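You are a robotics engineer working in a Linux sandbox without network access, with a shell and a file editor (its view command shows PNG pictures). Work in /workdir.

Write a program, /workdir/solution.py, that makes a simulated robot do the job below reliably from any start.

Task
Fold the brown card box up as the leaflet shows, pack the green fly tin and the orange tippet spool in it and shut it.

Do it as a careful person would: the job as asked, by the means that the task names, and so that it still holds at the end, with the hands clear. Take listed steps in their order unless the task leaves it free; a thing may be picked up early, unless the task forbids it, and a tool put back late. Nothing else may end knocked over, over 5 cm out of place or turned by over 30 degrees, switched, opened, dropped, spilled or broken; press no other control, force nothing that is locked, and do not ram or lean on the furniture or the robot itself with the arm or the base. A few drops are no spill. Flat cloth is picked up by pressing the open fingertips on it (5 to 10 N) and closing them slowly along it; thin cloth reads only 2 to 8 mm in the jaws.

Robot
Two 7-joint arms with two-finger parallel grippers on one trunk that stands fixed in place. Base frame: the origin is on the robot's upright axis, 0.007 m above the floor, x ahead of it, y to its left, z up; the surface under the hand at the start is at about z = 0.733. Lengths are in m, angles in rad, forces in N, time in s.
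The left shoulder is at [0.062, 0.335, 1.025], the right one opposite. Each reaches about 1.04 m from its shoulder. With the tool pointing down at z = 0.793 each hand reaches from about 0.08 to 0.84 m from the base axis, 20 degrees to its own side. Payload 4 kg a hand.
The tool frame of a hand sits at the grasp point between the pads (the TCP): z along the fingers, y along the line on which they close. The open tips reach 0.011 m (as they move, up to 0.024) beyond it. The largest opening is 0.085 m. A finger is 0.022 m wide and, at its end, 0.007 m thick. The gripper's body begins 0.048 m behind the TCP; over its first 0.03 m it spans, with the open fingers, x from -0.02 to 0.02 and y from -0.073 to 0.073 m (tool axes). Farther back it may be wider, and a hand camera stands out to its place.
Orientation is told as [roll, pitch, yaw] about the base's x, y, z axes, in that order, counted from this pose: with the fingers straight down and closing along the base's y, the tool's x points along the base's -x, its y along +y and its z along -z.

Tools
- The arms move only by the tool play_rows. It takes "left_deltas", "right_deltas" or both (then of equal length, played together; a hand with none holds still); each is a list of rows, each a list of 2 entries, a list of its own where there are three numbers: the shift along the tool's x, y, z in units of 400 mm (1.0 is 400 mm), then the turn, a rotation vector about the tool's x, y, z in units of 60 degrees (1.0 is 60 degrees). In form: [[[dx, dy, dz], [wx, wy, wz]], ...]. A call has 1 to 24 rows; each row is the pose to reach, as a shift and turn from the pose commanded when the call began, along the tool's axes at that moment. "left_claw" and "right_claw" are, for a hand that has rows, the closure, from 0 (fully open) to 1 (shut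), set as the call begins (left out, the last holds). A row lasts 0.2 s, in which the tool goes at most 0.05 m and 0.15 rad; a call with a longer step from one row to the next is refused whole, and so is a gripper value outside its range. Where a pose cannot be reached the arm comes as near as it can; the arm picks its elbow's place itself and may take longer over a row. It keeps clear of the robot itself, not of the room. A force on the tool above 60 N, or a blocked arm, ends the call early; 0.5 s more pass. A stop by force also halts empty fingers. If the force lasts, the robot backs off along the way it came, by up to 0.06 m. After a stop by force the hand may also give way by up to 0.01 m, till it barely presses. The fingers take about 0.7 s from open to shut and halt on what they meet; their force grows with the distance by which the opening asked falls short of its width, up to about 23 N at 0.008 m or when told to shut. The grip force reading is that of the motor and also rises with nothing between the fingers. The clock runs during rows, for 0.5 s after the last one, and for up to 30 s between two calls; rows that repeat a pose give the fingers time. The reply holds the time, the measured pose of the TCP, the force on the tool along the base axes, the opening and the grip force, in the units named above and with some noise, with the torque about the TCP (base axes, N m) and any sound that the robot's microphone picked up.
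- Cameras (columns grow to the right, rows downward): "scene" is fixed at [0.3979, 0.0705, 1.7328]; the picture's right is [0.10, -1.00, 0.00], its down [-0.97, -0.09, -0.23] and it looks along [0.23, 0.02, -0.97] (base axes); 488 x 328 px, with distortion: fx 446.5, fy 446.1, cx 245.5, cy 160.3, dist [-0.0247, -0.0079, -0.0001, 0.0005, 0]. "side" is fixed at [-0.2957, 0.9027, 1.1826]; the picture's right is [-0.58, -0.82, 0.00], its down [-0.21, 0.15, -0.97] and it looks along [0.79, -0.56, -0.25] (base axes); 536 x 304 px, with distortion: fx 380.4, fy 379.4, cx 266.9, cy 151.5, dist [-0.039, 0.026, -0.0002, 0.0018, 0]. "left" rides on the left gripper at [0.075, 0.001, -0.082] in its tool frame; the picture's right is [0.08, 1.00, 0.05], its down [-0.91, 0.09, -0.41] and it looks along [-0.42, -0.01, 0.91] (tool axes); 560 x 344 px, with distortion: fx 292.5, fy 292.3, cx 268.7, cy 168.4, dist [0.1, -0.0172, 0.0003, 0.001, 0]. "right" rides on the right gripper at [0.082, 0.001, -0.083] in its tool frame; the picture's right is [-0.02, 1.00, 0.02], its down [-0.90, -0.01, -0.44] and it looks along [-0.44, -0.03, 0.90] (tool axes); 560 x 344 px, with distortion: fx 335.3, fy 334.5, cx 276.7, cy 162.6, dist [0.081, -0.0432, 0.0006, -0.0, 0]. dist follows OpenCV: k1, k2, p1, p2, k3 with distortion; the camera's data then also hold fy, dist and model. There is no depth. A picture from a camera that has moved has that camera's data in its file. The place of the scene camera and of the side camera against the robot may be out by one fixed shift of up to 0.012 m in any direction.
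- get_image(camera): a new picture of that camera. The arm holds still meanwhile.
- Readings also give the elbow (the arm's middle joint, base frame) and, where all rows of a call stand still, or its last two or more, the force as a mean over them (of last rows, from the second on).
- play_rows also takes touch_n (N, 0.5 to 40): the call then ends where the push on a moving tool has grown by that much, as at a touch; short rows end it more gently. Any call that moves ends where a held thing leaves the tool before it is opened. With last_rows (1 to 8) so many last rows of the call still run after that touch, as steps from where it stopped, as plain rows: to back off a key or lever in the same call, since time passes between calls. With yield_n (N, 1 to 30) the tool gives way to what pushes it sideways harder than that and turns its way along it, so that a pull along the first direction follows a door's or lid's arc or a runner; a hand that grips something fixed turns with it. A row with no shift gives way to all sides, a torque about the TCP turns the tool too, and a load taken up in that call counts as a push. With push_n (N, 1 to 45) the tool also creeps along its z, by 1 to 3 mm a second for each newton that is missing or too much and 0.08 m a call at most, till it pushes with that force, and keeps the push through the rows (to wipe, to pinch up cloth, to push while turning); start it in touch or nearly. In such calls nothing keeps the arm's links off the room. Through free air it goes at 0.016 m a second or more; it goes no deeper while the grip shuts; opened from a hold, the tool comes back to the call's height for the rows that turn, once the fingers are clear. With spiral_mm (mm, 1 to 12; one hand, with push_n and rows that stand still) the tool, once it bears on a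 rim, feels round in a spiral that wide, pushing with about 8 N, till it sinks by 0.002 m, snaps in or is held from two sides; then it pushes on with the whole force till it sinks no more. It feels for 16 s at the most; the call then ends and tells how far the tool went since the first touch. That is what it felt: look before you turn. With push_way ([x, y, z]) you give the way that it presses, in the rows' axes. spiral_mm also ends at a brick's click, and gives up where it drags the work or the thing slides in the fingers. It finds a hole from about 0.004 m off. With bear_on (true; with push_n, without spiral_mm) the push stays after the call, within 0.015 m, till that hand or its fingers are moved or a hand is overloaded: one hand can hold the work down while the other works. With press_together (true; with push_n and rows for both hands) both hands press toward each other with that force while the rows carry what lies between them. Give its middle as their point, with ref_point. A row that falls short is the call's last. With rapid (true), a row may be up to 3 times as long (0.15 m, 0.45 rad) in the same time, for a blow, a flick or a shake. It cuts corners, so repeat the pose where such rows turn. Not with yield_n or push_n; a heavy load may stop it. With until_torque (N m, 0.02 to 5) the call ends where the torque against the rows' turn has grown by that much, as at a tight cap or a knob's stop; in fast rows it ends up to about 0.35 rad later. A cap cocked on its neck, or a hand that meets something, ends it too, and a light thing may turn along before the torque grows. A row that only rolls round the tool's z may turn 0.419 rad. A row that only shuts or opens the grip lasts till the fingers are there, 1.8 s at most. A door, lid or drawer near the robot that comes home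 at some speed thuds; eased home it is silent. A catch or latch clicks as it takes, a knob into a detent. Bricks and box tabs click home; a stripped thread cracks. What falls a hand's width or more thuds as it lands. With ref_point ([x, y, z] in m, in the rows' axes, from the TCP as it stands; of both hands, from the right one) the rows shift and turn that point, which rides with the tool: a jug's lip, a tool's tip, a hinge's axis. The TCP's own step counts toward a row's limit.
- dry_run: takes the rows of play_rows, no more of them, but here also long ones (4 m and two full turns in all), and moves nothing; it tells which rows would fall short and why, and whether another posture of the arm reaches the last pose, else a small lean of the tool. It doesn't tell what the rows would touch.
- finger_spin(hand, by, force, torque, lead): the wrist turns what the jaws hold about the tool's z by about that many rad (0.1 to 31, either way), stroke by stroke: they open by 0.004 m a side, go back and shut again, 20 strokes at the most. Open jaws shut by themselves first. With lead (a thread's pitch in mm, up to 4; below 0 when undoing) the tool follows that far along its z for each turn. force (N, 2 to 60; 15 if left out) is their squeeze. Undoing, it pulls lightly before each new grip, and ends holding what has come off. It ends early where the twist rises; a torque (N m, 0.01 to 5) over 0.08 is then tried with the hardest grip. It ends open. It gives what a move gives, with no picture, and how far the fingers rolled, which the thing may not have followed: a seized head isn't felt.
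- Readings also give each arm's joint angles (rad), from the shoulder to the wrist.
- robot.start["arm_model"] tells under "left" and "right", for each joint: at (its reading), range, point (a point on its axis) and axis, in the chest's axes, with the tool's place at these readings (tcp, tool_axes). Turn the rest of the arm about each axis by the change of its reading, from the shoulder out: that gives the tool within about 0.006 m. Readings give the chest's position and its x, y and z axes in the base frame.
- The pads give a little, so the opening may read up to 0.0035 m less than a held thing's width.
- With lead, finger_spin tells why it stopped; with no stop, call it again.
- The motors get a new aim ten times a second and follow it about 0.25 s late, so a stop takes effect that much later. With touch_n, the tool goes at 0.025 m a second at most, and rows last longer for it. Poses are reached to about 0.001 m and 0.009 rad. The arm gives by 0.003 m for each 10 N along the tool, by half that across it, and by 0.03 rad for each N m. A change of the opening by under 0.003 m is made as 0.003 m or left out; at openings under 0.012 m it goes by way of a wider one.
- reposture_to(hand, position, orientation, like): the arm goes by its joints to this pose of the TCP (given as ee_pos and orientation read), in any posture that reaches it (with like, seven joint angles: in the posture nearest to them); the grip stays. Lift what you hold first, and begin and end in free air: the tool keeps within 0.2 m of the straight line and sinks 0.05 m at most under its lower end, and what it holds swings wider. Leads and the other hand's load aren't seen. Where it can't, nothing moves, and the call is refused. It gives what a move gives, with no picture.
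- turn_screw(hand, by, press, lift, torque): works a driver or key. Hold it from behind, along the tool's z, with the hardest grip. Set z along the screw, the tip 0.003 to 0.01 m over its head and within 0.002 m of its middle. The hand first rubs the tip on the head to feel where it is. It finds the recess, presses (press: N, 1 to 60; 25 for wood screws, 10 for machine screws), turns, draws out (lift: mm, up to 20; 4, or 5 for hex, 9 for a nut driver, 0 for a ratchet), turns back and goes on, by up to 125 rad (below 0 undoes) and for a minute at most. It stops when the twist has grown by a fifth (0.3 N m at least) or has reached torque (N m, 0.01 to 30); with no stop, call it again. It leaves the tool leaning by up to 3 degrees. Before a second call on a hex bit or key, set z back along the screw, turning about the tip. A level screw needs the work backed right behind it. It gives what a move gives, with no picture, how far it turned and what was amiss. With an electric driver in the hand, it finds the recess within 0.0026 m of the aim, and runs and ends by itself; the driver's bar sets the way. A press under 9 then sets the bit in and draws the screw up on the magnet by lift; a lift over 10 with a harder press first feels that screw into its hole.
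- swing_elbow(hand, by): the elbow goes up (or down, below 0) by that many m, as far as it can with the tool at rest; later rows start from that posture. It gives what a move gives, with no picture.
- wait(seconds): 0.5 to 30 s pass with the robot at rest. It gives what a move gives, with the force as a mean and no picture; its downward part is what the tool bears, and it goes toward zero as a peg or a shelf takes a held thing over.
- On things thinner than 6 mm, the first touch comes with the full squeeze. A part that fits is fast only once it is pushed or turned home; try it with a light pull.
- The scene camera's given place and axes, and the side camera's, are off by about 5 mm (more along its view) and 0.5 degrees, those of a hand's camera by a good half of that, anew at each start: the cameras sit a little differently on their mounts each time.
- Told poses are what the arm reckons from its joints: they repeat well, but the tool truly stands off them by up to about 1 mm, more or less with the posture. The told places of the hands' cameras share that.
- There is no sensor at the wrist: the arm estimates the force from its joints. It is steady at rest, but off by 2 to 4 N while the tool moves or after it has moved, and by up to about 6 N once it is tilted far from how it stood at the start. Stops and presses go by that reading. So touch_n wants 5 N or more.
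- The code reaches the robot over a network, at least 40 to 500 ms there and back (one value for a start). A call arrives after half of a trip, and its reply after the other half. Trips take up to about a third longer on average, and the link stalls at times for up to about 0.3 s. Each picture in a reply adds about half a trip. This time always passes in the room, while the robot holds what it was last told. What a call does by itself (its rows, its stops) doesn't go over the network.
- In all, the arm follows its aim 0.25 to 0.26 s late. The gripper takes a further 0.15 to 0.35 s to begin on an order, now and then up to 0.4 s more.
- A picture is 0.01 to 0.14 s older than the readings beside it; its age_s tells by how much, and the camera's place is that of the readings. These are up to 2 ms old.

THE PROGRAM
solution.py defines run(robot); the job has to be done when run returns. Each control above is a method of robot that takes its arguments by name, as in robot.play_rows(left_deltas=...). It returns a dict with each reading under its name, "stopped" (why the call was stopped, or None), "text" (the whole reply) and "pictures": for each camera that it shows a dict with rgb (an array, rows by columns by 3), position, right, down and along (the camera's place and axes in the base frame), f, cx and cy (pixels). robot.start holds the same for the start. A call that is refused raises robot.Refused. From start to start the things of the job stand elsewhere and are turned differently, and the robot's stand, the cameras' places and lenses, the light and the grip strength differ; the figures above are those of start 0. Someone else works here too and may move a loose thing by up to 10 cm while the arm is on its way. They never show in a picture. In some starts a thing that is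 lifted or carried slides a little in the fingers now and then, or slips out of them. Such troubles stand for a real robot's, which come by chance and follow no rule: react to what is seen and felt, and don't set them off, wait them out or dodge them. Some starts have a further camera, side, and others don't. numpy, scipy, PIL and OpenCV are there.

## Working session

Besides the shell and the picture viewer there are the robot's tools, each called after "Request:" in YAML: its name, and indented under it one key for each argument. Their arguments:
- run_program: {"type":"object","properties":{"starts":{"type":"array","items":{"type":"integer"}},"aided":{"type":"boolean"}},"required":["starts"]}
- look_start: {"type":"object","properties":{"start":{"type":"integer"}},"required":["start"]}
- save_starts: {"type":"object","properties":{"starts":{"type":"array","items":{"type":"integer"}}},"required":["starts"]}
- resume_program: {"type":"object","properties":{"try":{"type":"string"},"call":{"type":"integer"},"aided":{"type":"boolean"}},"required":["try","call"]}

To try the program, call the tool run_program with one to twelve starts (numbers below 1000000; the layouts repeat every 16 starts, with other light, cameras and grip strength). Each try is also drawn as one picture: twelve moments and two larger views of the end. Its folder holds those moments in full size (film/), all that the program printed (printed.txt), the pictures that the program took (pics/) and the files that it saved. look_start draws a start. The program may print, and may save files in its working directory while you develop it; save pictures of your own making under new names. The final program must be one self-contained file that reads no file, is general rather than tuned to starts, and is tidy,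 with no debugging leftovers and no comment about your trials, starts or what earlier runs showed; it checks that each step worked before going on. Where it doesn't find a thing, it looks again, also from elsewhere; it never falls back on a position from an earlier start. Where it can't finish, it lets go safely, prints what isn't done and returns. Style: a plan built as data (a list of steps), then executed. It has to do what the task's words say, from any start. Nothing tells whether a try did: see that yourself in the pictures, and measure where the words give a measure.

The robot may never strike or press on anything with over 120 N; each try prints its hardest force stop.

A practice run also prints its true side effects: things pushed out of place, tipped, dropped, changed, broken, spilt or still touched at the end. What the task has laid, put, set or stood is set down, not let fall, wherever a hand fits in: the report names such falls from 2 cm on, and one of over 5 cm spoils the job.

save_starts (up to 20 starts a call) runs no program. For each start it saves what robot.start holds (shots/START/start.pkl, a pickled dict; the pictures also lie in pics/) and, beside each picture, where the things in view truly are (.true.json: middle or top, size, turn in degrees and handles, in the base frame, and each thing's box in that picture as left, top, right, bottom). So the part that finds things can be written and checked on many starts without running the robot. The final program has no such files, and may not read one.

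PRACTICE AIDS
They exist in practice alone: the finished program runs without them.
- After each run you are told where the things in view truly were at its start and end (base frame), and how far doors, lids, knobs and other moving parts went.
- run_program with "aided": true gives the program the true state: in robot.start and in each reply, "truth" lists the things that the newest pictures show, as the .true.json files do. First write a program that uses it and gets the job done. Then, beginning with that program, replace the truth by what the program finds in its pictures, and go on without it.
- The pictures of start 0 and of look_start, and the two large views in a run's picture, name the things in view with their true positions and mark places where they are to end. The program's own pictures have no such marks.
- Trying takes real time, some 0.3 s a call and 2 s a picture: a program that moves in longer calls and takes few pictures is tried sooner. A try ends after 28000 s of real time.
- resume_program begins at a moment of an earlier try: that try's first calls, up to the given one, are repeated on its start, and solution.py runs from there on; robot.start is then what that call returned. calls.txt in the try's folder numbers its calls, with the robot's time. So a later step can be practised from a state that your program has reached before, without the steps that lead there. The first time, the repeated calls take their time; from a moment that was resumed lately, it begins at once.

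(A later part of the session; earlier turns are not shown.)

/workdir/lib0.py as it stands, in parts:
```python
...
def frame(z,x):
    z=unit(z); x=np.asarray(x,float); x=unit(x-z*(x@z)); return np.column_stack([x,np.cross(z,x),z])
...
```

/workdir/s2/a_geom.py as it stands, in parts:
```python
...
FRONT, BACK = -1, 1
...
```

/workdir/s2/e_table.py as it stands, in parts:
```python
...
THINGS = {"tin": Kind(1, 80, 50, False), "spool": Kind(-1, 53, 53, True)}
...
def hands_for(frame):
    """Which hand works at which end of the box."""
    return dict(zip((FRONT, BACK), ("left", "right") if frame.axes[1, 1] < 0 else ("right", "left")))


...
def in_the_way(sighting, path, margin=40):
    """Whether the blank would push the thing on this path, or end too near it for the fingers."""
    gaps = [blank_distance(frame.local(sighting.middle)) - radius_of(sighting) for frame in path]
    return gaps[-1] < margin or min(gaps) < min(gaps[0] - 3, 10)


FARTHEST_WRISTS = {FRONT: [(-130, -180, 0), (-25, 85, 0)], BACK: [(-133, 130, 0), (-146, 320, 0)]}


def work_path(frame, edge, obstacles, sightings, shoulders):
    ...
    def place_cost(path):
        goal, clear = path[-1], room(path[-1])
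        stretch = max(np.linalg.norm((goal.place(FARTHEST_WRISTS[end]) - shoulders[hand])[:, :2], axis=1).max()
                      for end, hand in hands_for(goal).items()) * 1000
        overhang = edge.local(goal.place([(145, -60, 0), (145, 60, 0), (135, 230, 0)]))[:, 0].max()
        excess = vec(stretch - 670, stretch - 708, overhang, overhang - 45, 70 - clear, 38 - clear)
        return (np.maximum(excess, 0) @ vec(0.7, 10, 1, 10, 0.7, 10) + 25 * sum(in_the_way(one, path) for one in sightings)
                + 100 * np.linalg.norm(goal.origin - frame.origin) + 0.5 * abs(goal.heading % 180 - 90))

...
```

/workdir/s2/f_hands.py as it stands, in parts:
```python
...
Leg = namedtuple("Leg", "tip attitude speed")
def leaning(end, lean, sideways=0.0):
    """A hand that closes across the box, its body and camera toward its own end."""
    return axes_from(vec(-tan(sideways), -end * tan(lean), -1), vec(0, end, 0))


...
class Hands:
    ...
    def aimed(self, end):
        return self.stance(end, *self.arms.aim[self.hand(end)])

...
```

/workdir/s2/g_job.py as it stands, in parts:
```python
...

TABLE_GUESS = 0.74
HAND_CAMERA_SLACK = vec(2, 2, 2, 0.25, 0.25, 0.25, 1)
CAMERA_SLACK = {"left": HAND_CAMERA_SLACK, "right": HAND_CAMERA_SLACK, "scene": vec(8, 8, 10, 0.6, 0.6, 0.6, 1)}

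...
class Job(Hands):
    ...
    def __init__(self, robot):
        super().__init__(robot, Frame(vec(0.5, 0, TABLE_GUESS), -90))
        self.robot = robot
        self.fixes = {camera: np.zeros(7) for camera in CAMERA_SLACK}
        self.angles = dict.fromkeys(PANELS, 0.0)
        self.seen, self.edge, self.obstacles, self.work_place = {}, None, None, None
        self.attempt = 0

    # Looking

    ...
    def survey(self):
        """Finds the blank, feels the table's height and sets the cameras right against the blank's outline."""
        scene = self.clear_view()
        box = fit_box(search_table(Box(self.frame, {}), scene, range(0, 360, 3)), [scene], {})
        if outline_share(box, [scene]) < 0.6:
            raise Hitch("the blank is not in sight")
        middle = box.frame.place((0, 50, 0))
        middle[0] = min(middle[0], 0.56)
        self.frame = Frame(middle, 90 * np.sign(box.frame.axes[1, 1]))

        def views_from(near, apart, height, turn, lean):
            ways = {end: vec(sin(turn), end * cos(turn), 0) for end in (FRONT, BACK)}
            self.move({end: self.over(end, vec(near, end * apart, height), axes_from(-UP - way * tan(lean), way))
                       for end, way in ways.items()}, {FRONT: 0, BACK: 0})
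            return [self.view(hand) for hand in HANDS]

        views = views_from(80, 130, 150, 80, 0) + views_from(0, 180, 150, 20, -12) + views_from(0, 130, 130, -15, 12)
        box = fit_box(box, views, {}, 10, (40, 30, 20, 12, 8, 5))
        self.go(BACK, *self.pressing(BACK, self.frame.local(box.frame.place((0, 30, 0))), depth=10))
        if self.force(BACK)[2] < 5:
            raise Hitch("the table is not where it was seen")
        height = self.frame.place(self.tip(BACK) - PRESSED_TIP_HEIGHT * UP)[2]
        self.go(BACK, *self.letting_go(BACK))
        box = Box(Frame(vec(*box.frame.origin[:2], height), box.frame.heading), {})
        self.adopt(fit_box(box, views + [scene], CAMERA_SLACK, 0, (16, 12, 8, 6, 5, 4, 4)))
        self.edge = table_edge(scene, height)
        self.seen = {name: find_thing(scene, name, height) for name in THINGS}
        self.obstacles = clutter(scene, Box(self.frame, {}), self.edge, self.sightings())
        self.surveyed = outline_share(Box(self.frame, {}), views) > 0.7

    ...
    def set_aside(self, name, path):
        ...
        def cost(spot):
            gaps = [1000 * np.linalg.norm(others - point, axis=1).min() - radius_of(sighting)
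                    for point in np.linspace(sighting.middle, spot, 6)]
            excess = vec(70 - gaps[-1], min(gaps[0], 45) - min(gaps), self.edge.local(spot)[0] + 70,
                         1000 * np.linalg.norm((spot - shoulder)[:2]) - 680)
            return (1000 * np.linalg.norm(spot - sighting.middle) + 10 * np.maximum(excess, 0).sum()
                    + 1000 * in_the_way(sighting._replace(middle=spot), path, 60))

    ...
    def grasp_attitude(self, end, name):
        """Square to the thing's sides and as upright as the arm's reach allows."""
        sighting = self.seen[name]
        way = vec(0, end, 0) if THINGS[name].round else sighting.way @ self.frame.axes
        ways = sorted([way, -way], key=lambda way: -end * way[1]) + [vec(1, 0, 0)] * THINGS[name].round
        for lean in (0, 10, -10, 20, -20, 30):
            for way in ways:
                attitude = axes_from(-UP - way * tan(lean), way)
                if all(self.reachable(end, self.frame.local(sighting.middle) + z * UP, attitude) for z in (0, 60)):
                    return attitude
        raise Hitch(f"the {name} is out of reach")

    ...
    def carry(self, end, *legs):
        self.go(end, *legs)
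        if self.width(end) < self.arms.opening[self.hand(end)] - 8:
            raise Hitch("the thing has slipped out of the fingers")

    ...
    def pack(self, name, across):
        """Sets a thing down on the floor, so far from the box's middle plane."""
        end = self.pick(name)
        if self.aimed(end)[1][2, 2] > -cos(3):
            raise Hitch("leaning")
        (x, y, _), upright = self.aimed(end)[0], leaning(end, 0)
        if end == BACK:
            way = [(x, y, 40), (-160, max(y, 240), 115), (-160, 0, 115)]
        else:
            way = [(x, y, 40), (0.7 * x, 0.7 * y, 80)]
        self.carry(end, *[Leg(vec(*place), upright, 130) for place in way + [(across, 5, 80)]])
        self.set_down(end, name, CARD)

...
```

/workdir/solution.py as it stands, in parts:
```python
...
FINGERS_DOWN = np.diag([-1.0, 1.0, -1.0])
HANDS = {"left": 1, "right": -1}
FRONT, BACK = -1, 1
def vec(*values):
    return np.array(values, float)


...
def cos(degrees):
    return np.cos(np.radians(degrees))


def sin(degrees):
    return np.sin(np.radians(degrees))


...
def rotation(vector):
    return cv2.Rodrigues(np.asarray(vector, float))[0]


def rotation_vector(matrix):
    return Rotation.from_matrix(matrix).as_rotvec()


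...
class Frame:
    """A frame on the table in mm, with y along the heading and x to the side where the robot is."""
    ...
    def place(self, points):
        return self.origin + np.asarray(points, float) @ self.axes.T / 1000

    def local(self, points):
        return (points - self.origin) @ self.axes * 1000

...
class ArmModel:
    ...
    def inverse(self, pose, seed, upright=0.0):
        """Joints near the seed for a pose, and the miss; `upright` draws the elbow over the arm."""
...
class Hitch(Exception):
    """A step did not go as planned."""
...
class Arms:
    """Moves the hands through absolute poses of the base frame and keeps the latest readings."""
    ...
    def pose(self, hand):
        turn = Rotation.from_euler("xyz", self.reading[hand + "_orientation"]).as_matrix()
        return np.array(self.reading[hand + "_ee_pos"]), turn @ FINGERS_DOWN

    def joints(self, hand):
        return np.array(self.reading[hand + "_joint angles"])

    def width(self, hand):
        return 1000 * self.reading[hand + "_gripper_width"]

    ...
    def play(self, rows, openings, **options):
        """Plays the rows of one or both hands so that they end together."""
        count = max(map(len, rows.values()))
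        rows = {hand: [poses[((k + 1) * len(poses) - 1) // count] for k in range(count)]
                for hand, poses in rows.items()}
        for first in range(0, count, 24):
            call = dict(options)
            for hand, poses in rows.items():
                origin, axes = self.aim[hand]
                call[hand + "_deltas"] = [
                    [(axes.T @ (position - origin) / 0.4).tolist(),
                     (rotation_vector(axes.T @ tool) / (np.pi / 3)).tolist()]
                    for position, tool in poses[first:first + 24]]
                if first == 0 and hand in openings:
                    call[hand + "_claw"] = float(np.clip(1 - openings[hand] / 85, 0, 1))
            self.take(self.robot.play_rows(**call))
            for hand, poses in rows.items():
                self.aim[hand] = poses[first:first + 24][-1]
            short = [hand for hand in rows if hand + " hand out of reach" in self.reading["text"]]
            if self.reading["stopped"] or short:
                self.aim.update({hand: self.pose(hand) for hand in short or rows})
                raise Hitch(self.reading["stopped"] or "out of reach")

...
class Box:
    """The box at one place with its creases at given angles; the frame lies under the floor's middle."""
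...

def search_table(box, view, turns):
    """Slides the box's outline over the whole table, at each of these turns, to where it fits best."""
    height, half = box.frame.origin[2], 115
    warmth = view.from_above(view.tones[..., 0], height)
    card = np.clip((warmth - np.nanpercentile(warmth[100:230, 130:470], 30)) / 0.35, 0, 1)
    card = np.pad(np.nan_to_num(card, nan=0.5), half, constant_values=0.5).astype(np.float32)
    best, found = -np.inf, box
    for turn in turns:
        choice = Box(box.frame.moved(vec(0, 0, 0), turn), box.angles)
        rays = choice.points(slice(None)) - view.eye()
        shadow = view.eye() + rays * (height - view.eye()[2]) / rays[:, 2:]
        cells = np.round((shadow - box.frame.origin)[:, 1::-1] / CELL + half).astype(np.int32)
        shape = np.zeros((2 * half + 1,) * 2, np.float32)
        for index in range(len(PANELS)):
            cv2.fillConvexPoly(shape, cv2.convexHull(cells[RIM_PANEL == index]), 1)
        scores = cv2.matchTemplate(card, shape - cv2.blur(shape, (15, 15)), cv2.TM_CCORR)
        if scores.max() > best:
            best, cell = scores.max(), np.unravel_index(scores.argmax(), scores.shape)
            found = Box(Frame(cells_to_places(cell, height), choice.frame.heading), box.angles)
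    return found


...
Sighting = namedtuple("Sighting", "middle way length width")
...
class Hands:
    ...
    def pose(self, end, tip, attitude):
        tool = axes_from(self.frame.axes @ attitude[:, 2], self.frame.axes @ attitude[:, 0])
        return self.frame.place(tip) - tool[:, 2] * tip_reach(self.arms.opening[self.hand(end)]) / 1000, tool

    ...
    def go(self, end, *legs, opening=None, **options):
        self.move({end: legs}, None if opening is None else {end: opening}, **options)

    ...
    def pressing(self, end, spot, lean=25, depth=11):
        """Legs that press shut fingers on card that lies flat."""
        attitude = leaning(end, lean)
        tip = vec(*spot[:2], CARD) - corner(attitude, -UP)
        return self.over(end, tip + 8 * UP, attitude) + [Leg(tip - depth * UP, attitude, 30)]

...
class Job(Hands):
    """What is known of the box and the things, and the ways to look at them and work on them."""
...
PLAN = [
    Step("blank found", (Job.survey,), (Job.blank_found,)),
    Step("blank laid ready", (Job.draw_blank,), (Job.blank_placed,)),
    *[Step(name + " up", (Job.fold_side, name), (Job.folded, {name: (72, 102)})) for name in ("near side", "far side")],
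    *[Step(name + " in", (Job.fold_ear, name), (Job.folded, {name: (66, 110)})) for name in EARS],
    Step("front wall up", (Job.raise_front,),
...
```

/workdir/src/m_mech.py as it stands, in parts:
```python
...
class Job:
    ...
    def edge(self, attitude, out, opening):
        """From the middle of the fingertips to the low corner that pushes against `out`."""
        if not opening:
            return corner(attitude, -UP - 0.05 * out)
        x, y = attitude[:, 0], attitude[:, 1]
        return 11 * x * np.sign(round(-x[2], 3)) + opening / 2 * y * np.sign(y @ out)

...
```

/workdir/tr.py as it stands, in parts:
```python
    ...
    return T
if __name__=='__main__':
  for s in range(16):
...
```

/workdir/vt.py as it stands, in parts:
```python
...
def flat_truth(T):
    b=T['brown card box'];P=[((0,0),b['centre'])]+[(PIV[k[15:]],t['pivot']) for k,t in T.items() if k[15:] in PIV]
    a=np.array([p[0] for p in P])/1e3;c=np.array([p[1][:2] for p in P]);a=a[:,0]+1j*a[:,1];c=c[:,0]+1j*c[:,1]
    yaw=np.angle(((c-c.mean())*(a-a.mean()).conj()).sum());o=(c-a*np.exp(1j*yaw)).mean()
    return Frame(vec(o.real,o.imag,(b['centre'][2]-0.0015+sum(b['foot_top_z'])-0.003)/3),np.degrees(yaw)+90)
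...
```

```bash
cd /workdir && cat s2/z_dev.py; cat vt.py
```

```text
import pickle, time, json, sys, traceback
from scipy.spatial import cKDTree
import functools
class DEV: T={}; f=open('log.txt','w'); job=None; n=0; prev={}; t0=time.time(); looks=[]; pics=[]; step=''; err=None
def say(*a): print(*a,file=DEV.f,flush=True)
def fmt(v,n=0): return '['+' '.join(f'{x:.{n}f}' for x in v)+']'
def short(k): return ''.join(w[0] for w in k.split()).upper().replace('FW','FWi' if 'wing' in k else 'FW') if ' ' in k else k
def things(r):
    T=r.get('truth') or []
    for t in (T.get('things',[]) if isinstance(T,dict) else T): DEV.T[t['name']]=dict(t,n=DEV.n)
PIV={'back wall':(0,64),'front wall':(0,-64),'right side':(91.5,0),'left side':(-91.5,0)}
def true_box(z=None):
    T=DEV.T;b=T.get('brown card box')
    if not b: return None
    A={k[15:]:t['now'] for k,t in T.items() if 'now' in t and k.startswith('brown')}
    P=[((0,0),b['centre'])]
    for k,t in T.items():
        s=k[15:]
        if t['n']!=b['n']: continue
        if s in PIV: P.append((PIV[s],t['pivot']))
        if s=='lid flap' and 'back wall' in A and 'lid' in A: P.append(((0,64+55.2*cos(A['back wall'])+118*cos(A['back wall']+A['lid'])),t['pivot']))
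        if s=='lid' and 'back wall' in A: P.append(((0,64+55.2*cos(A['back wall'])),t['pivot']))
    a=np.array([p[0] for p in P])/1e3;c=np.array([p[1][:2] for p in P]);a=a[:,0]+1j*a[:,1];c=c[:,0]+1j*c[:,1]
    yaw=np.angle(((c-c.mean())*(a-a.mean()).conj()).sum()+0.003*np.exp(1j*np.radians(b['yaw'])));o=(c-a*np.exp(1j*yaw)).mean()
    near='right' if np.cos(yaw)<0 else 'left'
    A={k.replace('lid ','').replace(near,'near').replace('left','far').replace('right','far'):v for k,v in A.items()}
    return Box(Frame(vec(o.real,o.imag,(b['centre'][2]+sum(b['foot_top_z'])-0.0045)/3 if z is None else z),np.degrees(yaw)+90),A)
def odd_lines(r): return [l for l in r['text'].split('\n') if l and not l.startswith(('left_','right_','chest','clock','stopped')) and 'joints allow' not in l and 'so far' not in l]
def log(r):
    j=DEV.job;keep=j.arms.reading;j.arms.reading=r;f=sys._getframe(2);tag=''
    while f and not tag:
        if f.f_code.co_name not in ('play','go','move','wait','grip','dplay','carry','reposture'): tag=f.f_code.co_name
        f=f.f_back
    s=''
    for end,c in ((FRONT,'F'),(BACK,'B')):
        now=np.r_[j.frame.place(j.tip(end))*1e3,j.force(end)/2.5,j.width(end)]
        if np.abs(now-DEV.prev.get(c,0)).max()>1:
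            DEV.prev[c]=now; s+=f' {c}{fmt(j.tip(end),1)}f{fmt(j.force(end))}'+(f'w{j.width(end):.0f}' if j.width(end)>1 else '')
    b=true_box()
    if b:
        e=np.r_[j.frame.local(b.frame.origin),(b.frame.heading-j.frame.heading+180)%360-180]
        if np.abs(e-DEV.prev.get('e',0)).max()>1.2: DEV.prev['e']=e; s+=' box'+fmt(e,1)
        for k,v in b.angles.items():
            if abs(v-DEV.prev.get(k,0))>1.5: DEV.prev[k]=v; s+=f' {short(k)}={v:.0f}'
        for k in ('green fly tin','orange tippet spool'):
            t=DEV.T.get(k)
            if t and np.abs(np.array(t['centre'])-DEV.prev.get(k,0)).max()>0.0015: DEV.prev[k]=np.array(t['centre']); s+=f" {k.split()[-1]}{fmt(j.frame.local(DEV.prev[k]))}t{t['tilt']}"
    say(f"#{DEV.n} {r.get('clock',0):.0f}s {tag}:{s}",(r['stopped'] or '')[:90],*[l[:150] for l in odd_lines(r)]); j.arms.reading=keep
class Spy:
    def __init__(s,robot): s.r=robot; s.start=robot.start; s.Refused=robot.Refused; things(robot.start)
    def __getattr__(s,name):
        def call(**k):
            r=getattr(s.r,name)(**k); DEV.n+=1; things(r)
            if name!='get_image': log(r)
            else:
                j=DEV.job;b=true_box();p=dict(r['pictures'][k['camera']]);p['rgb']=cv2.imencode('.png',np.asarray(p['rgb']))[1]
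                with open('views.pkl','ab') as f: pickle.dump(dict(n=DEV.n,step=DEV.step,by=sys._getframe(2).f_code.co_name,cam=k['camera'],pic=p,fix=j.fixes[k['camera']].copy(),balls=j.arms.balls(),prior=(j.frame.origin,j.frame.heading,dict(j.angles)),true=b and (b.frame.origin,b.frame.heading,b.angles),T={k:v for k,v in DEV.T.items() if 'brown' not in k}),f)
            return r
        return call
@functools.lru_cache(200)
def hand_cloud(w):
    t=tip_reach(w);P=[]
    def ring(x0,x1,y,z):
        for x in np.linspace(x0,x1,int((x1-x0)/9)+2): P.extend([(x,y,z),(x,-y,z)])
        for v in np.linspace(-y,y,int(2*y/9)+2): P.extend([(x0,v,z),(x1,v,z)])
    for z in np.arange(t,-100,-7):
        y=np.interp(-z,[-t,5-t,35-t,44-t,60,75,100],[w/2+7.5,w/2+13.5,w/2+17,w/2+26,61+w*.14,61+w*.14,40]);x=11 if z>t-40 else 19.5
        ring(-x,x,y,z)
    for z in np.arange(-90,-360,-9):
        r=37.5 if z>-145 else 46
        for a in range(0,360,12): P.append((r*cos(a),r*sin(a),z))
    for z in np.arange(-82,-121,-9): ring(-53,-32,15,z); ring(40,100,15,max(z,-113))
    for z in (-145,-160): ring(0,70,45,z)
    return np.array(P)/1000
_play=Arms.play
def dplay(arms,rows,openings,**o):
    best=(1e9,0);n=max(map(len,rows.values()))
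    for k in range(n):
        P=[rows[h][((k+1)*len(rows[h])-1)//n] if h in rows else arms.pose(h) for h in arms.aim]
        if np.linalg.norm(P[0][0]-P[1][0])>0.22: continue
        C=[hand_cloud(int(arms.opening[h]))@R.T+p for h,(p,R) in zip(arms.aim,P)]
        d=cKDTree(C[0]).query(C[1],distance_upper_bound=0.012)[0];i=d.argmin()
        if d[i]<best[0]: best=(d[i],C[1][i])
    if best[0]<0.009: say(f'   !! hands {best[0]*1e3:.0f} mm apart at {fmt(DEV.job.frame.local(best[1]))} in call {DEV.n+1}')
    return _play(arms,rows,openings,**o)
Arms.play=dplay
_adopt=Job.adopt
def adopt(j,box):
    t=true_box()
    if t:
        say('   seen-true',fmt(np.r_[t.frame.local(box.frame.origin),(box.frame.heading-t.frame.heading+180)%360-180],1),*[f'{short(k)}={v:.0f}/{t.angles[k]:.0f}' for k,v in box.angles.items() if abs(v-t.angles[k])>3])
        if USE_TRUTH: box=true_box(box.frame.origin[2])
    else: say('   seen',fmt(np.r_[j.frame.local(box.frame.origin),(box.frame.heading-j.frame.heading+180)%360-180],1),*[f'{short(k)}={v:.0f}' for k,v in box.angles.items() if abs(v)>3])
    _adopt(j,box)
Job.adopt=adopt
_find=find_thing
def find_thing(view,name,level):
    s=_find(view,name,level);t=[v for k,v in DEV.T.items() if k.endswith(name) and 'goal' not in k]
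    say('   found',name,view.camera,s and fmt(np.r_[DEV.job.frame.local(s.middle)[:2],s.length,s.width]),*([fmt(np.r_[DEV.job.frame.local(np.array(t[0]['centre']))[:2],np.array(t[0]['size'][:2])*1e3])] if t else []))
    return s
def plain(x):
    if isinstance(x,Frame): return f'Frame({plain(x.origin)},{float(x.heading)})'
    if isinstance(x,np.ndarray): return f'np.array({np.round(x,7).tolist()})'
    if isinstance(x,Sighting): return 'Sighting'+plain(tuple(x))
    if isinstance(x,dict): return '{'+','.join(f'{k!r}:{plain(v)}' for k,v in x.items())+'}'
    if isinstance(x,(tuple,list)): return '('+''.join(plain(v)+',' for v in x)+')'
    return repr(x.item() if isinstance(x,np.generic) else x)
def run(robot):
    first=0
    if RESUME: robot.start.update(RESUME['start']); DEV.n=RESUME['n']; first=RESUME['step']
    robot=Spy(robot); j=DEV.job=Job(robot)
    if RESUME: j.__dict__.update(RESUME['job']); j.arms.aim=RESUME['aim']; j.arms.opening=RESUME['opening']
    try:
        for i,step in list(enumerate(PLAN))[first:LAST]:
            DEV.step=step.goal; say(f'== {i} {step.goal} (call {DEV.n})')
            with open('state.txt','a') as f: print(plain(dict(step=i,n=DEV.n,aim=j.arms.aim,opening=j.arms.opening,job={k:v for k,v in j.__dict__.items() if k not in ('arms','robot')},start={k:robot.start[k] for k in ('arm_model','chest position','chest axes')})),file=f)
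            j.attempt=0; step.action[0](j,*step.action[1:])
            if not step.check[0](j,*step.check[1:]):
                say('FAILED',step.goal); j.attempt=1
                if i not in (1,2,3,4,5,6,7,10,11,12): break
                step.action[0](j,*step.action[1:])
                if not step.check[0](j,*step.check[1:]): say('FAILED again',step.goal); break
        else: say('DONE')
    except Hitch as e: say('HITCH',e)
    except Exception: say('CRASH',traceback.format_exc()[-900:])
    say('real',round(time.time()-DEV.t0))
import pickle,glob,time,sys,json,types
for f in ('a_geom','b_arms','c_box','d_see','e_table'): exec(compile(open(f'/workdir/s2/{f}.py').read(),f,'exec'))
def arms_of(start,r):
    a=Arms(types.SimpleNamespace(start=start)); a.reading={**start,**r}; return a
PIV={'back wall':(0,64),'front wall':(0,-64),'right side':(91.5,0),'left side':(-91.5,0),'lid flap':(0,237),'lid':(0,119.2),'inner wall':(0,-126.2)}
def flat_truth(T):
    b=T['brown card box'];P=[((0,0),b['centre'])]+[(PIV[k[15:]],t['pivot']) for k,t in T.items() if k[15:] in PIV]
    a=np.array([p[0] for p in P])/1e3;c=np.array([p[1][:2] for p in P]);a=a[:,0]+1j*a[:,1];c=c[:,0]+1j*c[:,1]
    yaw=np.angle(((c-c.mean())*(a-a.mean()).conj()).sum());o=(c-a*np.exp(1j*yaw)).mean()
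    return Frame(vec(o.real,o.imag,(b['centre'][2]-0.0015+sum(b['foot_top_z'])-0.003)/3),np.degrees(yaw)+90)
def draw(view,pic,box,sc=1.5):
    im=np.array(pic['rgb'])[...,::-1].copy(); m=np.isnan(view.tones[...,0]); im[m]=im[m]//2+np.array([60,0,0],np.uint8)
    im=cv2.resize(im,None,fx=sc,fy=sc,interpolation=cv2.INTER_CUBIC)
    rims,n,clear,st=view.edges(box,2)
    for p,c,s in zip(view.project(box.points(rims)),clear,st.max(1) if len(st) else []):
        cv2.circle(im,tuple(int(v) for v in np.round(((p+.5)*sc-.5)*8)),8,((0,200,0) if c else (255,120,0)) if s>.5 else (0,0,255),-1,cv2.LINE_AA,3)
    return im
def grid(ims,cols,out='/tmp/m.png'):
    H=max(i.shape[0] for i in ims);W=max(i.shape[1] for i in ims);o=np.zeros((H*((len(ims)+cols-1)//cols),W*cols,3),np.uint8)
    for k,i in enumerate(ims): o[k//cols*H:k//cols*H+i.shape[0],k%cols*W:k%cols*W+i.shape[1]]=i
    cv2.imwrite(out,o)
def err(T,box): return np.round(np.r_[T.local(box.frame.origin),(box.frame.heading-T.heading+180)%360-180],1)
np.set_printoptions(suppress=True,linewidth=200,precision=2)
```

```bash
cd /workdir && for d in runs/040*; do echo $d; cut -c1-200 $d/log.txt | tail -16; done; python3 -m pyflakes --version 2>&1; which pyflakes flake8 pylint ruff
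```

```text
runs/040_start0
== 0 blank found (call 0)
#1 5s clear_view: F[50.1 -478.9 289.0]f[-1 1 2]w85 B[-26.1 135.9 218.2]f[-1 1 -1]w85 box[-108.7 -139.8 -7.2 25.5] tin[-149 -463 1]t0 spool[-212 156 1]t0 
#2 16s clear_view: B[49.8 478.9 288.7]f[-0 0 -2]w85 
#4 20s views_from: F[80.1 -129.6 149.6]f[-1 1 -1] B[80.7 129.7 149.5]f[-1 0 -1] box[-48.6 -43.2 -7.2 25.5] 
#7 23s views_from: F[-0.4 -180.0 149.7]f[-0 1 1] B[0.1 180.3 149.8]f[0 -2 -1] 
#10 25s views_from: F[-0.5 -129.8 130.3]f[-2 1 1] B[-0.3 130.4 130.2]f[-1 2 -1] 
#13 28s survey: B[-62.1 -26.1 -0.3]f[1 1 3] 
HITCH the table is not where it was seen
real 28
runs/040_start1
#1 5s clear_view: F[49.8 -478.6 289.0]f[2 -2 0]w85 B[126.6 45.8 306.3]f[-0 0 0]w85 box[-38.0 -148.5 4.2 -175.3] tin[-169 -453 13]t0 spool[-171 252 12]t0 
#2 16s clear_view: B[49.9 478.9 289.4]f[1 -2 0]w85 
#4 21s views_from: F[80.0 -129.9 150.1]f[-0 1 -1] B[80.0 130.7 149.9]f[1 2 1] box[3.1 -49.7 4.2 4.7] 
#7 25s views_from: F[-0.1 -180.1 149.9]f[0 -1 -1] B[-0.7 180.3 150.0]f[0 1 1] 
#10 28s views_from: F[0.4 -129.9 129.8]f[1 2 1] B[0.0 130.0 130.6]f[1 2 0] 
#13 32s survey: B[6.8 -34.0 11.0]f[8 7 26] 
CRASH Traceback (most recent call last):
  File "solution.py", line 1333, in run
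    j.attempt=0; step.action[0](j,*step.action[1:])
                 ~~~~~~~~~~~~~~^^^^^^^^^^^^^^^^^^^^
  File "solution.py", line 880, in survey
    height = self.frame.place(self.tip(BACK) - PRESSED_TIP_HEIGHT * UP)[2]
                                               ^^^^^^^^^^^^^^^^^^
NameError: name 'PRESSED_TIP_HEIGHT' is not defined

real 31
runs/040_start10
== 0 blank found (call 0)
#1 12s clear_view: F[49.6 -478.7 289.4]f[0 -2 -0]w85 B[-22.6 149.0 279.9]f[-0 0 1]w85 box[-18.8 -74.2 -6.8 -4.1] tin[-93 -405 1]t0 spool[-159 314 1]t0 
#2 23s clear_view: B[50.1 479.0 288.6]f[-0 1 -0]w85 
#4 27s views_from: F[80.0 -129.9 149.5]f[-1 -0 0] B[80.6 129.4 149.8]f[0 1 -1] box[3.0 -52.4 -6.8 -4.1] 
#7 30s views_from: F[0.1 -180.2 150.4]f[-0 0 -1] B[-0.6 180.2 149.8]f[0 -0 -1] 
#10 32s views_from: F[0.2 -129.8 130.3]f[2 -0 0] B[-0.3 130.1 130.6]f[-1 2 -1] 
#13 35s survey: B[5.5 -32.1 -0.5]f[-1 4 2] 
HITCH the table is not where it was seen
real 31
runs/040_start15
#1 5s clear_view: F[50.1 -479.0 289.5]f[-2 -1 -0]w85 B[-41.4 374.8 240.6]f[0 0 -0]w85 box[-99.5 155.4 4.2 -51.6] tin[-283 -121 12]t0 spool[-200 493 13]t0 
#2 10s clear_view: B[50.1 478.5 289.8]f[-0 -1 -1]w85 
#4 14s views_from: F[80.3 -130.0 149.6]f[-1 0 1] B[80.2 130.2 150.2]f[-1 -0 -0] box[-39.5 -32.3 4.2 -51.6] 
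#7 17s views_from: F[0.1 -180.6 149.5]f[0 2 0] B[0.1 179.7 149.9]f[0 -0 -0] 
#10 19s views_from: F[-0.1 -129.6 130.6]f[-0 -0 0] B[-0.4 130.2 130.7]f[1 0 -0] 
#13 23s survey: B[-15.0 -20.8 11.1]f[8 4 23] 
CRASH Traceback (most recent call last):
  File "solution.py", line 1333, in run
    j.attempt=0; step.action[0](j,*step.action[1:])
                 ~~~~~~~~~~~~~~^^^^^^^^^^^^^^^^^^^^
  File "solution.py", line 880, in survey
    height = self.frame.place(self.tip(BACK) - PRESSED_TIP_HEIGHT * UP)[2]
                                               ^^^^^^^^^^^^^^^^^^
NameError: name 'PRESSED_TIP_HEIGHT' is not defined

real 23
python3.13: No module named pyflakeswhich: no pyflakes in (/usr/local/sbin:/usr/local/bin:/usr/sbin:/usr/bin:/sbin:/bin)
which: no flake8 in (/usr/local/sbin:/usr/local/bin:/usr/sbin:/usr/bin:/sbin:/bin)
which: no pylint in (/usr/local/sbin:/usr/local/bin:/usr/sbin:/usr/bin:/sbin:/bin)
which: no ruff in (/usr/local/sbin:/usr/local/bin:/usr/sbin:/usr/bin:/sbin:/bin)
```

```bash
cd /workdir && cat > lint.py <<'E'
import ast,builtins,sys,dis,types
src=open(sys.argv[1] if len(sys.argv)>1 else 'solution.py').read(); code=compile(src,'s','exec'); tree=ast.parse(src)
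G=set(dir(builtins)); used=set(); 
def walk(c):
    yield c
    for k in c.co_consts:
        if isinstance(k,types.CodeType): yield from walk(k)
for i in dis.get_instructions(code):
    if i.opname in('STORE_NAME','STORE_GLOBAL'): G.add(i.argval)
for c in walk(code):
    for i in dis.get_instructions(c):
        if i.opname in('LOAD_GLOBAL','LOAD_NAME'): used.add(i.argval)
        if (i.opname=='LOAD_GLOBAL' or i.opname=='LOAD_NAME' and c is code) and i.argval not in G: print('undefined',i.argval,'line',i.positions.lineno)
A={n.attr for n in ast.walk(tree) if isinstance(n,ast.Attribute) and isinstance(n.ctx,ast.Store)}|{n.name for n in ast.walk(tree) if isinstance(n,ast.FunctionDef)}
U={n.attr for n in ast.walk(tree) if isinstance(n,ast.Attribute) and isinstance(n.ctx,ast.Load)}
for n in ast.walk(tree):
    if isinstance(n,ast.Attribute) and ast.unparse(n.value) in('self','self.arms','Job','job') and n.attr not in A: print('no attr',n.attr,n.lineno)
if '-u' in sys.argv: print('unused',sorted((G-set(dir(builtins))|A)-used-U))
E
python3 - <<'E'
import re
p='s2/g_job.py';s=open(p).read()
s=s.replace("TABLE_GUESS = 0.74\n","TABLE_GUESS = 0.74\nPRESSED_TIP_HEIGHT = 6.4\n")
s=s.replace("""        self.go(BACK, *self.pressing(BACK, self.frame.local(box.frame.place((0, 30, 0))), depth=10))
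""","""        self.frame = Frame(vec(*middle[:2], box.frame.origin[2]), self.frame.heading)
        self.go(BACK, *self.pressing(BACK, self.frame.local(box.frame.place((0, 30, 0)))))
""")
s=s.replace("""        self.attempt = 0

    # Looking""","""        self.attempt, self.surveyed = 0, False

    # Looking""")
open(p,'w').write(s)
E
echo 'python3 lint.py' >> B; TRUTH=1 ./B
```

```text
(no output)
```

```bash
cd /workdir && cat > fake.py <<'E'
# offline kinematic dry run: python3 fake.py starts...
import sys,glob,pickle,json,types
src=''.join(open(f).read() for f in sorted(glob.glob('/workdir/s2/[a-y]_*.py'))).replace('raise Hitch(','note(')
def note(x): pass
exec(compile(src,'solution.py','exec'))
class Fake:
    Refused=ValueError
    def __init__(s,start):
        s.start=start; s.r=dict(start); s.a=Arms(s); s.pose={h:s.a.pose(h) for h in HANDS}; s.q={h:s.a.joints(h) for h in HANDS}; s.t=0; s.worst={}; s.n=0
    def reply(s):
        s.n+=1
        for h in HANDS:
            s.r[h+'_ee_pos']=s.pose[h][0]; s.r[h+'_orientation']=Rotation.from_matrix(s.pose[h][1]@FINGERS_DOWN).as_euler('xyz'); s.r[h+'_joint angles']=s.q[h]
        return dict(s.r,text='',stopped=None)
    def play_rows(s,**k):
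        for h in HANDS:
            if h+'_deltas' not in k: continue
            p,R=s.pose[h]; last=s.pose[h]
            if h+'_claw' in k: s.r[h+'_gripper_width']=(1-k[h+'_claw'])*.085
            for d,w in k[h+'_deltas']:
                now=(p+R@np.array(d)*.4,R@rotation(np.array(w)*np.pi/3))
                assert np.linalg.norm(now[0]-last[0])<=.05 and np.linalg.norm(rotation_vector(now[1].T@last[1]))<=.15
                last=now; m=s.a.model[h]; q,miss=m.inverse(now,s.q[h],0.3); s.q[h]=q; mg=np.minimum(q-m.low,m.high-q)
                v=(round(mg.min()-miss*10,2),int(mg.argmin())+1); s.worst[h]=min(s.worst.get(h,(9,0)),v)
            s.pose[h]=last; n=len(k[h+'_deltas'])
        s.t+=n*.2+.8
        return s.reply()
    def wait(s,seconds): s.t+=seconds; return s.reply()
    def reposture_to(s,hand,position,orientation,like):
        s.pose[hand]=(np.array(position),Rotation.from_euler('xyz',orientation).as_matrix()@FINGERS_DOWN); s.q[hand]=np.array(like); return s.reply()
    def get_image(s,camera): return s.start
def one(n):
    start=pickle.load(open(f'/workdir/shots/{n}/start.pkl','rb')); T={}
    for f in glob.glob(f'/workdir/shots/{n}/pics/*.true.json'):
        t=json.load(open(f)); T.update({x['name']:x for x in (t['things'] if isinstance(t,dict) else t)})
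    import vt; F=vt.flat_truth(T); F=Frame(F.origin,F.heading); z=F.origin[2]
    r=Fake(start); j=Job(r); out=[f'-- {n}']
    def sight(k):
        t=[v for kk,v in T.items() if kk.endswith(k) and 'goal' not in kk]
        return t and Sighting(vec(*t[0]['centre'][:2],z),vec(cos(t[0]['yaw']),sin(t[0]['yaw']),0),*[1000*v for v in t[0]['size'][:2]]) or None
    g=globals(); g['track']=lambda box,*a,**k:box; g['find_thing']=lambda v,name,l:j.seen.get(name) or sight(name)
    g['fit_box']=g['search_table']=lambda *a,**k:Box(F,{})
    for i,step in enumerate(PLAN):
        r.worst={}
        try: step.action[0](j,*step.action[1:]); step.check[0](j,*step.check[1:])
        except Exception:
            import traceback; out.append(f'{i} CRASH '+traceback.format_exc()[-500:])
        out+=[f'{i}:{h[0]}J{v[1]}={v[0]}' for h,v in r.worst.items() if v[0]<0.25]
    return ' '.join(out)+f' t={r.t:.0f} calls={r.n}'
if __name__=='__main__':
    import multiprocessing as mp
    for s in mp.Pool(4).imap(one,map(int,sys.argv[1:])): print(s)
E
nproc; time python3 fake.py $(seq 0 15)
```

```text
2
-- 0 0:lJ7=-0.25 0:rJ7=-0.8 1:rJ4=-2.92 16 CRASH ~~~~^^^^^^^^^^^^^^^^^^^^^^^^^^^^^^^^^^^^^^^^^^^^^^^^^^^^^^^^^^^^^^^^^^^^^
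  File "solution.py", line 720, in move
    poses += between(poses[-1], self.pose(end, tip, attitude), min(0.048, speed * 0.0002))
                                ~~~~~~~~~^^^^^^^^^^^^^^^^^^^^
  File "solution.py", line 682, in pose
    tool = axes_from(self.frame.axes @ attitude[:, 2], self.frame.axes @ attitude[:, 0])
                                       ~~~~~~~~^^^^^^
TypeError: 'NoneType' object is not subscriptable
 t=538 calls=264
-- 1 0:lJ7=0.09 0:rJ7=-1.16 14:lJ4=-0.6 t=539 calls=264
-- 2 0:lJ7=-0.38 0:rJ7=-0.88 11:rJ4=0.06 t=561 calls=275
-- 3 0:lJ7=-0.72 0:rJ7=-0.37 16:rJ4=-3.07 t=539 calls=264
-- 4 0:lJ7=-0.44 0:rJ7=-0.81 3:lJ4=0.22 5:lJ4=-0.47 16:rJ4=-2.99 t=541 calls=264
-- 5 0:lJ7=-0.98 0:rJ7=-0.15 7:rJ4=0.23 11:rJ4=0.1 t=556 calls=274
-- 6 0:lJ7=0.08 0:rJ7=-1.11 14:lJ4=-2.39 t=543 calls=265
-- 7 0:lJ7=-0.57 0:rJ7=-0.55 16:rJ4=-2.7 t=540 calls=264
-- 8 0:lJ7=-0.86 0:rJ7=-0.28 11:rJ4=0.22 t=539 calls=264
-- 9 0:lJ7=-0.93 0:rJ7=-0.34 11:rJ4=0.17 t=544 calls=265
-- 10 0:lJ7=-0.57 0:rJ7=-0.7 5:lJ4=0.01 16:rJ4=-1.65 t=540 calls=264
-- 11 0:lJ7=-0.54 0:rJ7=-0.58 16:rJ4=-3.55 t=543 calls=265
-- 12 0:lJ7=0.14 0:rJ7=-1.27 5:lJ4=0.21 16:rJ4=-3.2 t=540 calls=264
-- 13 0:lJ7=-0.35 0:rJ7=-0.82 16:rJ4=-2.66 t=539 calls=264
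-- 14 0:lJ7=0.01 0:rJ7=-1.01 16:rJ4=-3.55 t=539 calls=263
-- 15 0:lJ7=-1.1 0:rJ7=0.06 14:lJ4=-2.71 16:rJ4=-0.89 t=540 calls=264
real	0m30.618s
user	0m59.218s
sys	0m0.885s
```

```bash
cd /workdir && python3 - <<'E'
s=open('fake.py').read()
s=s.replace("s.worst[h]=min(s.worst.get(h,(9,0)),v)","s.worst[h]=min(s.worst.get(h,(9,0)),v)\n                if v[0]<0.1 and not s.first: s.first=f' first@{np.round(now[0],2)} z{np.round(now[1][:,2],2)} x{np.round(now[1][:,0],2)} q{np.round(q,1)}'")
s=s.replace("r.worst={}\n","r.worst={}; r.first=''\n").replace("if v[0]<0.25]\n","if v[0]<0.25]+[r.first]*bool(r.first)\n").replace("s.n=0\n","s.n=0; s.first=''\n")
open('fake.py','w').write(s)
p='s2/g_job.py';s=open(p).read()
s=s.replace("views_from(80, 130, 150, 80, 0) + views_from(0, 180, 150, 20, -12) + views_from(0, 130, 130, -15, 12)","views_from(60, 130, 150, 50, 0) + views_from(0, 180, 150, 10, -12) + views_from(0, 130, 130, -25, 12)")
open(p,'w').write(s)
E
python3 fake.py 0 3 4 6 10 15; python3 - <<'E'
import pickle,numpy as np
s=pickle.load(open('/workdir/shots/0/start.pkl','rb')); print(np.round(s['arm_model']['left']['range'],2).tolist())
E
```

```text
-- 0 0:rJ7=0.03  first@[ 0.5  -0.04  0.91] z[ 0.  0. -1.] x[-0.77 -0.64 -0.  ] q[ 0.6  0.6  0.   1.4 -0.   1.1 -3. ] 1:rJ4=-2.92  first@[ 0.8  -0.24  0.77] z[-0.  0. -1.] x[ 0.43 -0.9  -0.  ] q[ 0.1  1.6  0.   0.  -0.   1.7 -1.2] 16 CRASH ~~~~^^^^^^^^^^^^^^^^^^^^^^^^^^^^^^^^^^^^^^^^^^^^^^^^^^^^^^^^^^^^^^^^^^^^^
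  File "solution.py", line 720, in move
    poses += between(poses[-1], self.pose(end, tip, attitude), min(0.048, speed * 0.0002))
                                ~~~~~~~~~^^^^^^^^^^^^^^^^^^^^
  File "solution.py", line 682, in pose
    tool = axes_from(self.frame.axes @ attitude[:, 2], self.frame.axes @ attitude[:, 0])
                                       ~~~~~~~~^^^^^^
TypeError: 'NoneType' object is not subscriptable
 t=539 calls=264
-- 3 0:lJ7=0.08  first@[0.5  0.07 0.91] z[ 0. -0. -1.] x[-0.77  0.64 -0.  ] q[ 0.5  0.6  0.   1.5 -0.   1.1 -3. ] 16:rJ4=-3.07  first@[ 0.75 -0.13  0.87] z[ 0.  0. -1.] x[-0.03 -1.   -0.  ] q[ 0.3  1.4  0.   0.  -0.   1.8 -1.9] t=539 calls=264
-- 4 0:rJ7=0.03  first@[ 0.46 -0.07  0.91] z[ 0.  0. -1.] x[-0.77 -0.64 -0.  ] q[ 0.6  0.5  0.   1.6 -0.   1.  -3. ] 3:lJ4=0.22 5:lJ4=-0.47  first@[0.27 0.26 0.83] z[-0.02 -0.22 -0.98] x[-0.24  0.95 -0.21] q[ 0.   0.3 -0.   2.5 -0.6  0.4 -1.3] 16:rJ4=-2.99  first@[0.62 0.14 0.87] z[-0.  0. -1.] x[ 0.23 -0.97 -0.  ] q[ 0.7  1.4  0.   0.  -0.   1.9 -2. ] t=541 calls=264
-- 6 0:rJ7=-0.2  first@[0.5  0.02 0.92] z[ 0.    0.01 -1.  ] x[-0.72 -0.7  -0.01] q[ 0.7  0.7  0.   1.3 -0.   1.2 -3. ] 14:lJ4=-2.39  first@[0.72 0.04 0.87] z[ 0. -0. -1.] x[-0.06  1.   -0.  ] q[ 0.4  1.4  0.   0.  -0.   1.8 -2. ] t=543 calls=265
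-- 10 0:lJ7=0.2 0:rJ7=0.1 5:lJ4=0.01  first@[0.29 0.22 0.83] z[-0.03 -0.22 -0.98] x[-0.18  0.96 -0.21] q[ 0.2  0.3 -0.   2.5 -0.6  0.4 -1.4] 16:rJ4=-1.65  first@[0.62 0.13 0.86] z[-0.  0. -1.] x[ 0.17 -0.99 -0.  ] q[ 0.7  1.4  0.   0.  -0.   1.8 -2.1] t=540 calls=264
-- 15 0:lJ7=-0.18  first@[ 0.5  -0.01  0.93] z[ 0.   -0.01 -1.  ] x[-0.72  0.7  -0.01] q[ 0.7  0.7  0.   1.3 -0.   1.2 -3. ] 14:lJ4=-2.71  first@[0.78 0.12 0.79] z[ 0.02 -0.08 -1.  ] x[-0.14  0.99 -0.09] q[ 0.2  1.5  0.   0.  -0.1  1.7 -2. ] 16:rJ4=-0.89  first@[ 0.73 -0.06  0.87] z[-0.  0. -1.] x[-0.12 -0.99 -0.  ] q[ 0.4  1.4  0.   0.  -0.   1.9 -2.1] t=540 calls=264
[[-3.05, 3.05], [-2.2, 2.2], [-3.05, 3.05], [0.03, 2.53], [-3.05, 3.05], [-2.04, 2.04], [-3.05, 3.05]]
```

```bash
cd /workdir && python3 - <<'E'
p='s2/e_table.py';s=open(p).read()
s=s.replace("""FARTHEST_WRISTS = {FRONT: [(-130, -180, 0), (-25, 85, 0)], BACK: [(-133, 130, 0), (-146, 320, 0)]}
""","""WRIST_RANGE = {FRONT: [(-130, -180, 0), (-25, 85, 0), (132, -182, 0), (0, -345, 0)],
               BACK: [(-133, 130, 0), (-146, 320, 0), (132, 182, 0), (146, 320, 0), (140, 355, 0)]}
""")
s=s.replace("""        stretch = max(np.linalg.norm((goal.place(FARTHEST_WRISTS[end]) - shoulders[hand])[:, :2], axis=1).max()
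                      for end, hand in hands_for(goal).items()) * 1000
""","""        spans = [1000 * np.linalg.norm((wrist - shoulders[hand])[:2])
                 for end, hand in hands_for(goal).items() for wrist in goal.place(WRIST_RANGE[end])]
""")
s=s.replace("""        excess = vec(stretch - 670, stretch - 708, overhang, overhang - 45, 70 - clear, 38 - clear)
        return (np.maximum(excess, 0) @ vec(0.7, 10, 1, 10, 0.7, 10) + 25 * sum(in_the_way(one, path) for one in sightings)
""","""        excess = vec(max(spans) - 670, 280 - min(spans), overhang - 5, 75 - clear)
        return (np.maximum(0.7 * excess, 0).sum() + np.maximum(10 * (excess - 38), 0).sum()
                + 25 * sum(in_the_way(one, path) for one in sightings)
""")
open(p,'w').write(s)
p='s2/g_job.py';s=open(p).read()
s=s.replace("views_from(60, 130, 150, 50, 0)","views_from(60, 140, 150, 35, 0)").replace("views_from(0, 180, 150, 10, -12) + views_from(0, 130, 130, -25, 12)","views_from(0, 180, 150, 5, -12) + views_from(-20, 130, 130, -35, 12)")
s=s.replace("""            excess = vec(70 - gaps[-1], min(gaps[0], 45) - min(gaps), self.edge.local(spot)[0] + 70,
                         1000 * np.linalg.norm((spot - shoulder)[:2]) - 680)
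""","""            excess = vec(50 - gaps[-1], min(gaps[0], 30) - min(gaps), self.edge.local(spot)[0] + 70,
                         5 * (1000 * np.linalg.norm((spot - shoulder)[:2]) - 700))
""")
s=s.replace("[vec(1, 0, 0)] * THINGS[name].round","[vec(-1, 0, 0)] * THINGS[name].round")
s=s.replace("for lean in (0, 10, -10, 20, -20, 30):","for lean in (0, -10, 10, -20) + (20,) * (end == FRONT):")
s=s.replace("""        if self.aimed(end)[1][2, 2] > -cos(3):
            raise Hitch("leaning")
        (x, y, _), upright = self.aimed(end)[0], leaning(end, 0)
        if end == BACK:
            way = [(x, y, 40), (-160, max(y, 240), 115), (-160, 0, 115)]
        else:
            way = [(x, y, 40), (0.7 * x, 0.7 * y, 80)]
        self.carry(end, *[Leg(vec(*place), upright, 130) for place in way + [(across, 5, 80)]])
""","""        (x, y, _), attitude = self.aimed(end)
        level = leaning(end, -np.degrees(np.arcsin(attitude[2, 0])))
        if end == BACK:
            way = [Leg(vec(-175, along, 120), leaning(BACK, 15, 12), 130) for along in (max(y - 80, 240), 50)]
        else:
            way = [Leg(vec(0.75 * x, 0.75 * y, 85), level, 130)]
        self.carry(end, Leg(vec(x, y, 30), attitude, 80), *way, Leg(vec(across, 5, 85), level, 130))
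""")
open(p,'w').write(s)
E
python3 fake.py $(seq 0 15)
```

```text
-- 0 t=559 calls=274
-- 1 0:rJ7=0.12 t=539 calls=264
-- 2 11:rJ4=0.05  first@[ 0.33 -0.16  0.76] z[ 0.04  0.37 -0.93] x[-0.1  -0.92 -0.37] q[ 0.2  0.6  0.   2.5 -1.8  0.4 -0.1] t=560 calls=275
-- 3 t=538 calls=263
-- 4 5:lJ4=0.05  first@[0.3  0.23 0.8 ] z[-0.04 -0.21 -0.98] x[-0.14  0.97 -0.21] q[ 0.1  0.4 -0.   2.5 -0.7  0.4 -1.2] t=539 calls=263
-- 5 0:lJ7=0.21 7:rJ4=0.23 11:rJ4=0.1 t=554 calls=273
-- 6 0:rJ7=0.16 t=543 calls=265
-- 7 t=539 calls=263
-- 8 11:rJ4=0.22 t=538 calls=264
-- 9 0:lJ7=0.23 11:rJ4=0.17 t=542 calls=264
-- 10 5:lJ4=0.01  first@[0.29 0.22 0.83] z[-0.03 -0.22 -0.98] x[-0.18  0.96 -0.21] q[ 0.2  0.3 -0.   2.5 -0.6  0.4 -1.4] t=539 calls=264
-- 11 t=540 calls=263
-- 12 0:rJ7=0.02  first@[0.41 0.08 0.92] z[-0. -0. -1.] x[-0.57 -0.82  0.  ] q[ 0.9  0.6  0.   1.4 -0.   1.1 -3. ] 5:lJ4=0.21 t=538 calls=263
-- 13 t=539 calls=264
-- 14 0:rJ7=0.2 t=538 calls=263
-- 15 0:lJ7=0.17 14:lJ4=-0.87  first@[0.73 0.08 0.84] z[ 0.04  0.17 -0.98] x[0.25 0.95 0.17] q[ 0.4  1.4  0.   0.   0.2  1.8 -1.7] t=547 calls=266
```

```bash
cd /workdir && sed -i 's/280 - min(spans)/305 - min(spans)/' s2/e_table.py && sed -i 's/Leg(vec(0.75 \* x, 0.75 \* y, 85), level, 130)/Leg(vec(0.85 * x, 0.85 * y, 85), attitude, 130)/; s/views_from(60, 140, 150, 35, 0)/views_from(60, 150, 150, 28, 0)/' s2/g_job.py && python3 fake.py $(seq 0 15) | cut -c1-200; TRUTH=1 ./B
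```

```text
-- 0 t=558 calls=274
-- 1 t=538 calls=264
-- 2 11:rJ4=0.1 t=558 calls=274
-- 3 t=537 calls=263
-- 4 5:lJ4=0.12 t=537 calls=263
-- 5 11:rJ4=0.21 t=538 calls=264
-- 6 t=543 calls=265
-- 7 t=537 calls=263
-- 8 11:rJ4=0.22 t=538 calls=264
-- 9 11:rJ4=0.23 t=540 calls=263
-- 10 5:lJ4=0.13 11:rJ4=0.18 t=540 calls=264
-- 11 t=538 calls=263
-- 12 0:rJ7=0.16 5:lJ4=0.21 t=537 calls=263
-- 13 t=538 calls=264
-- 14 t=537 calls=263
-- 15 t=544 calls=265
```

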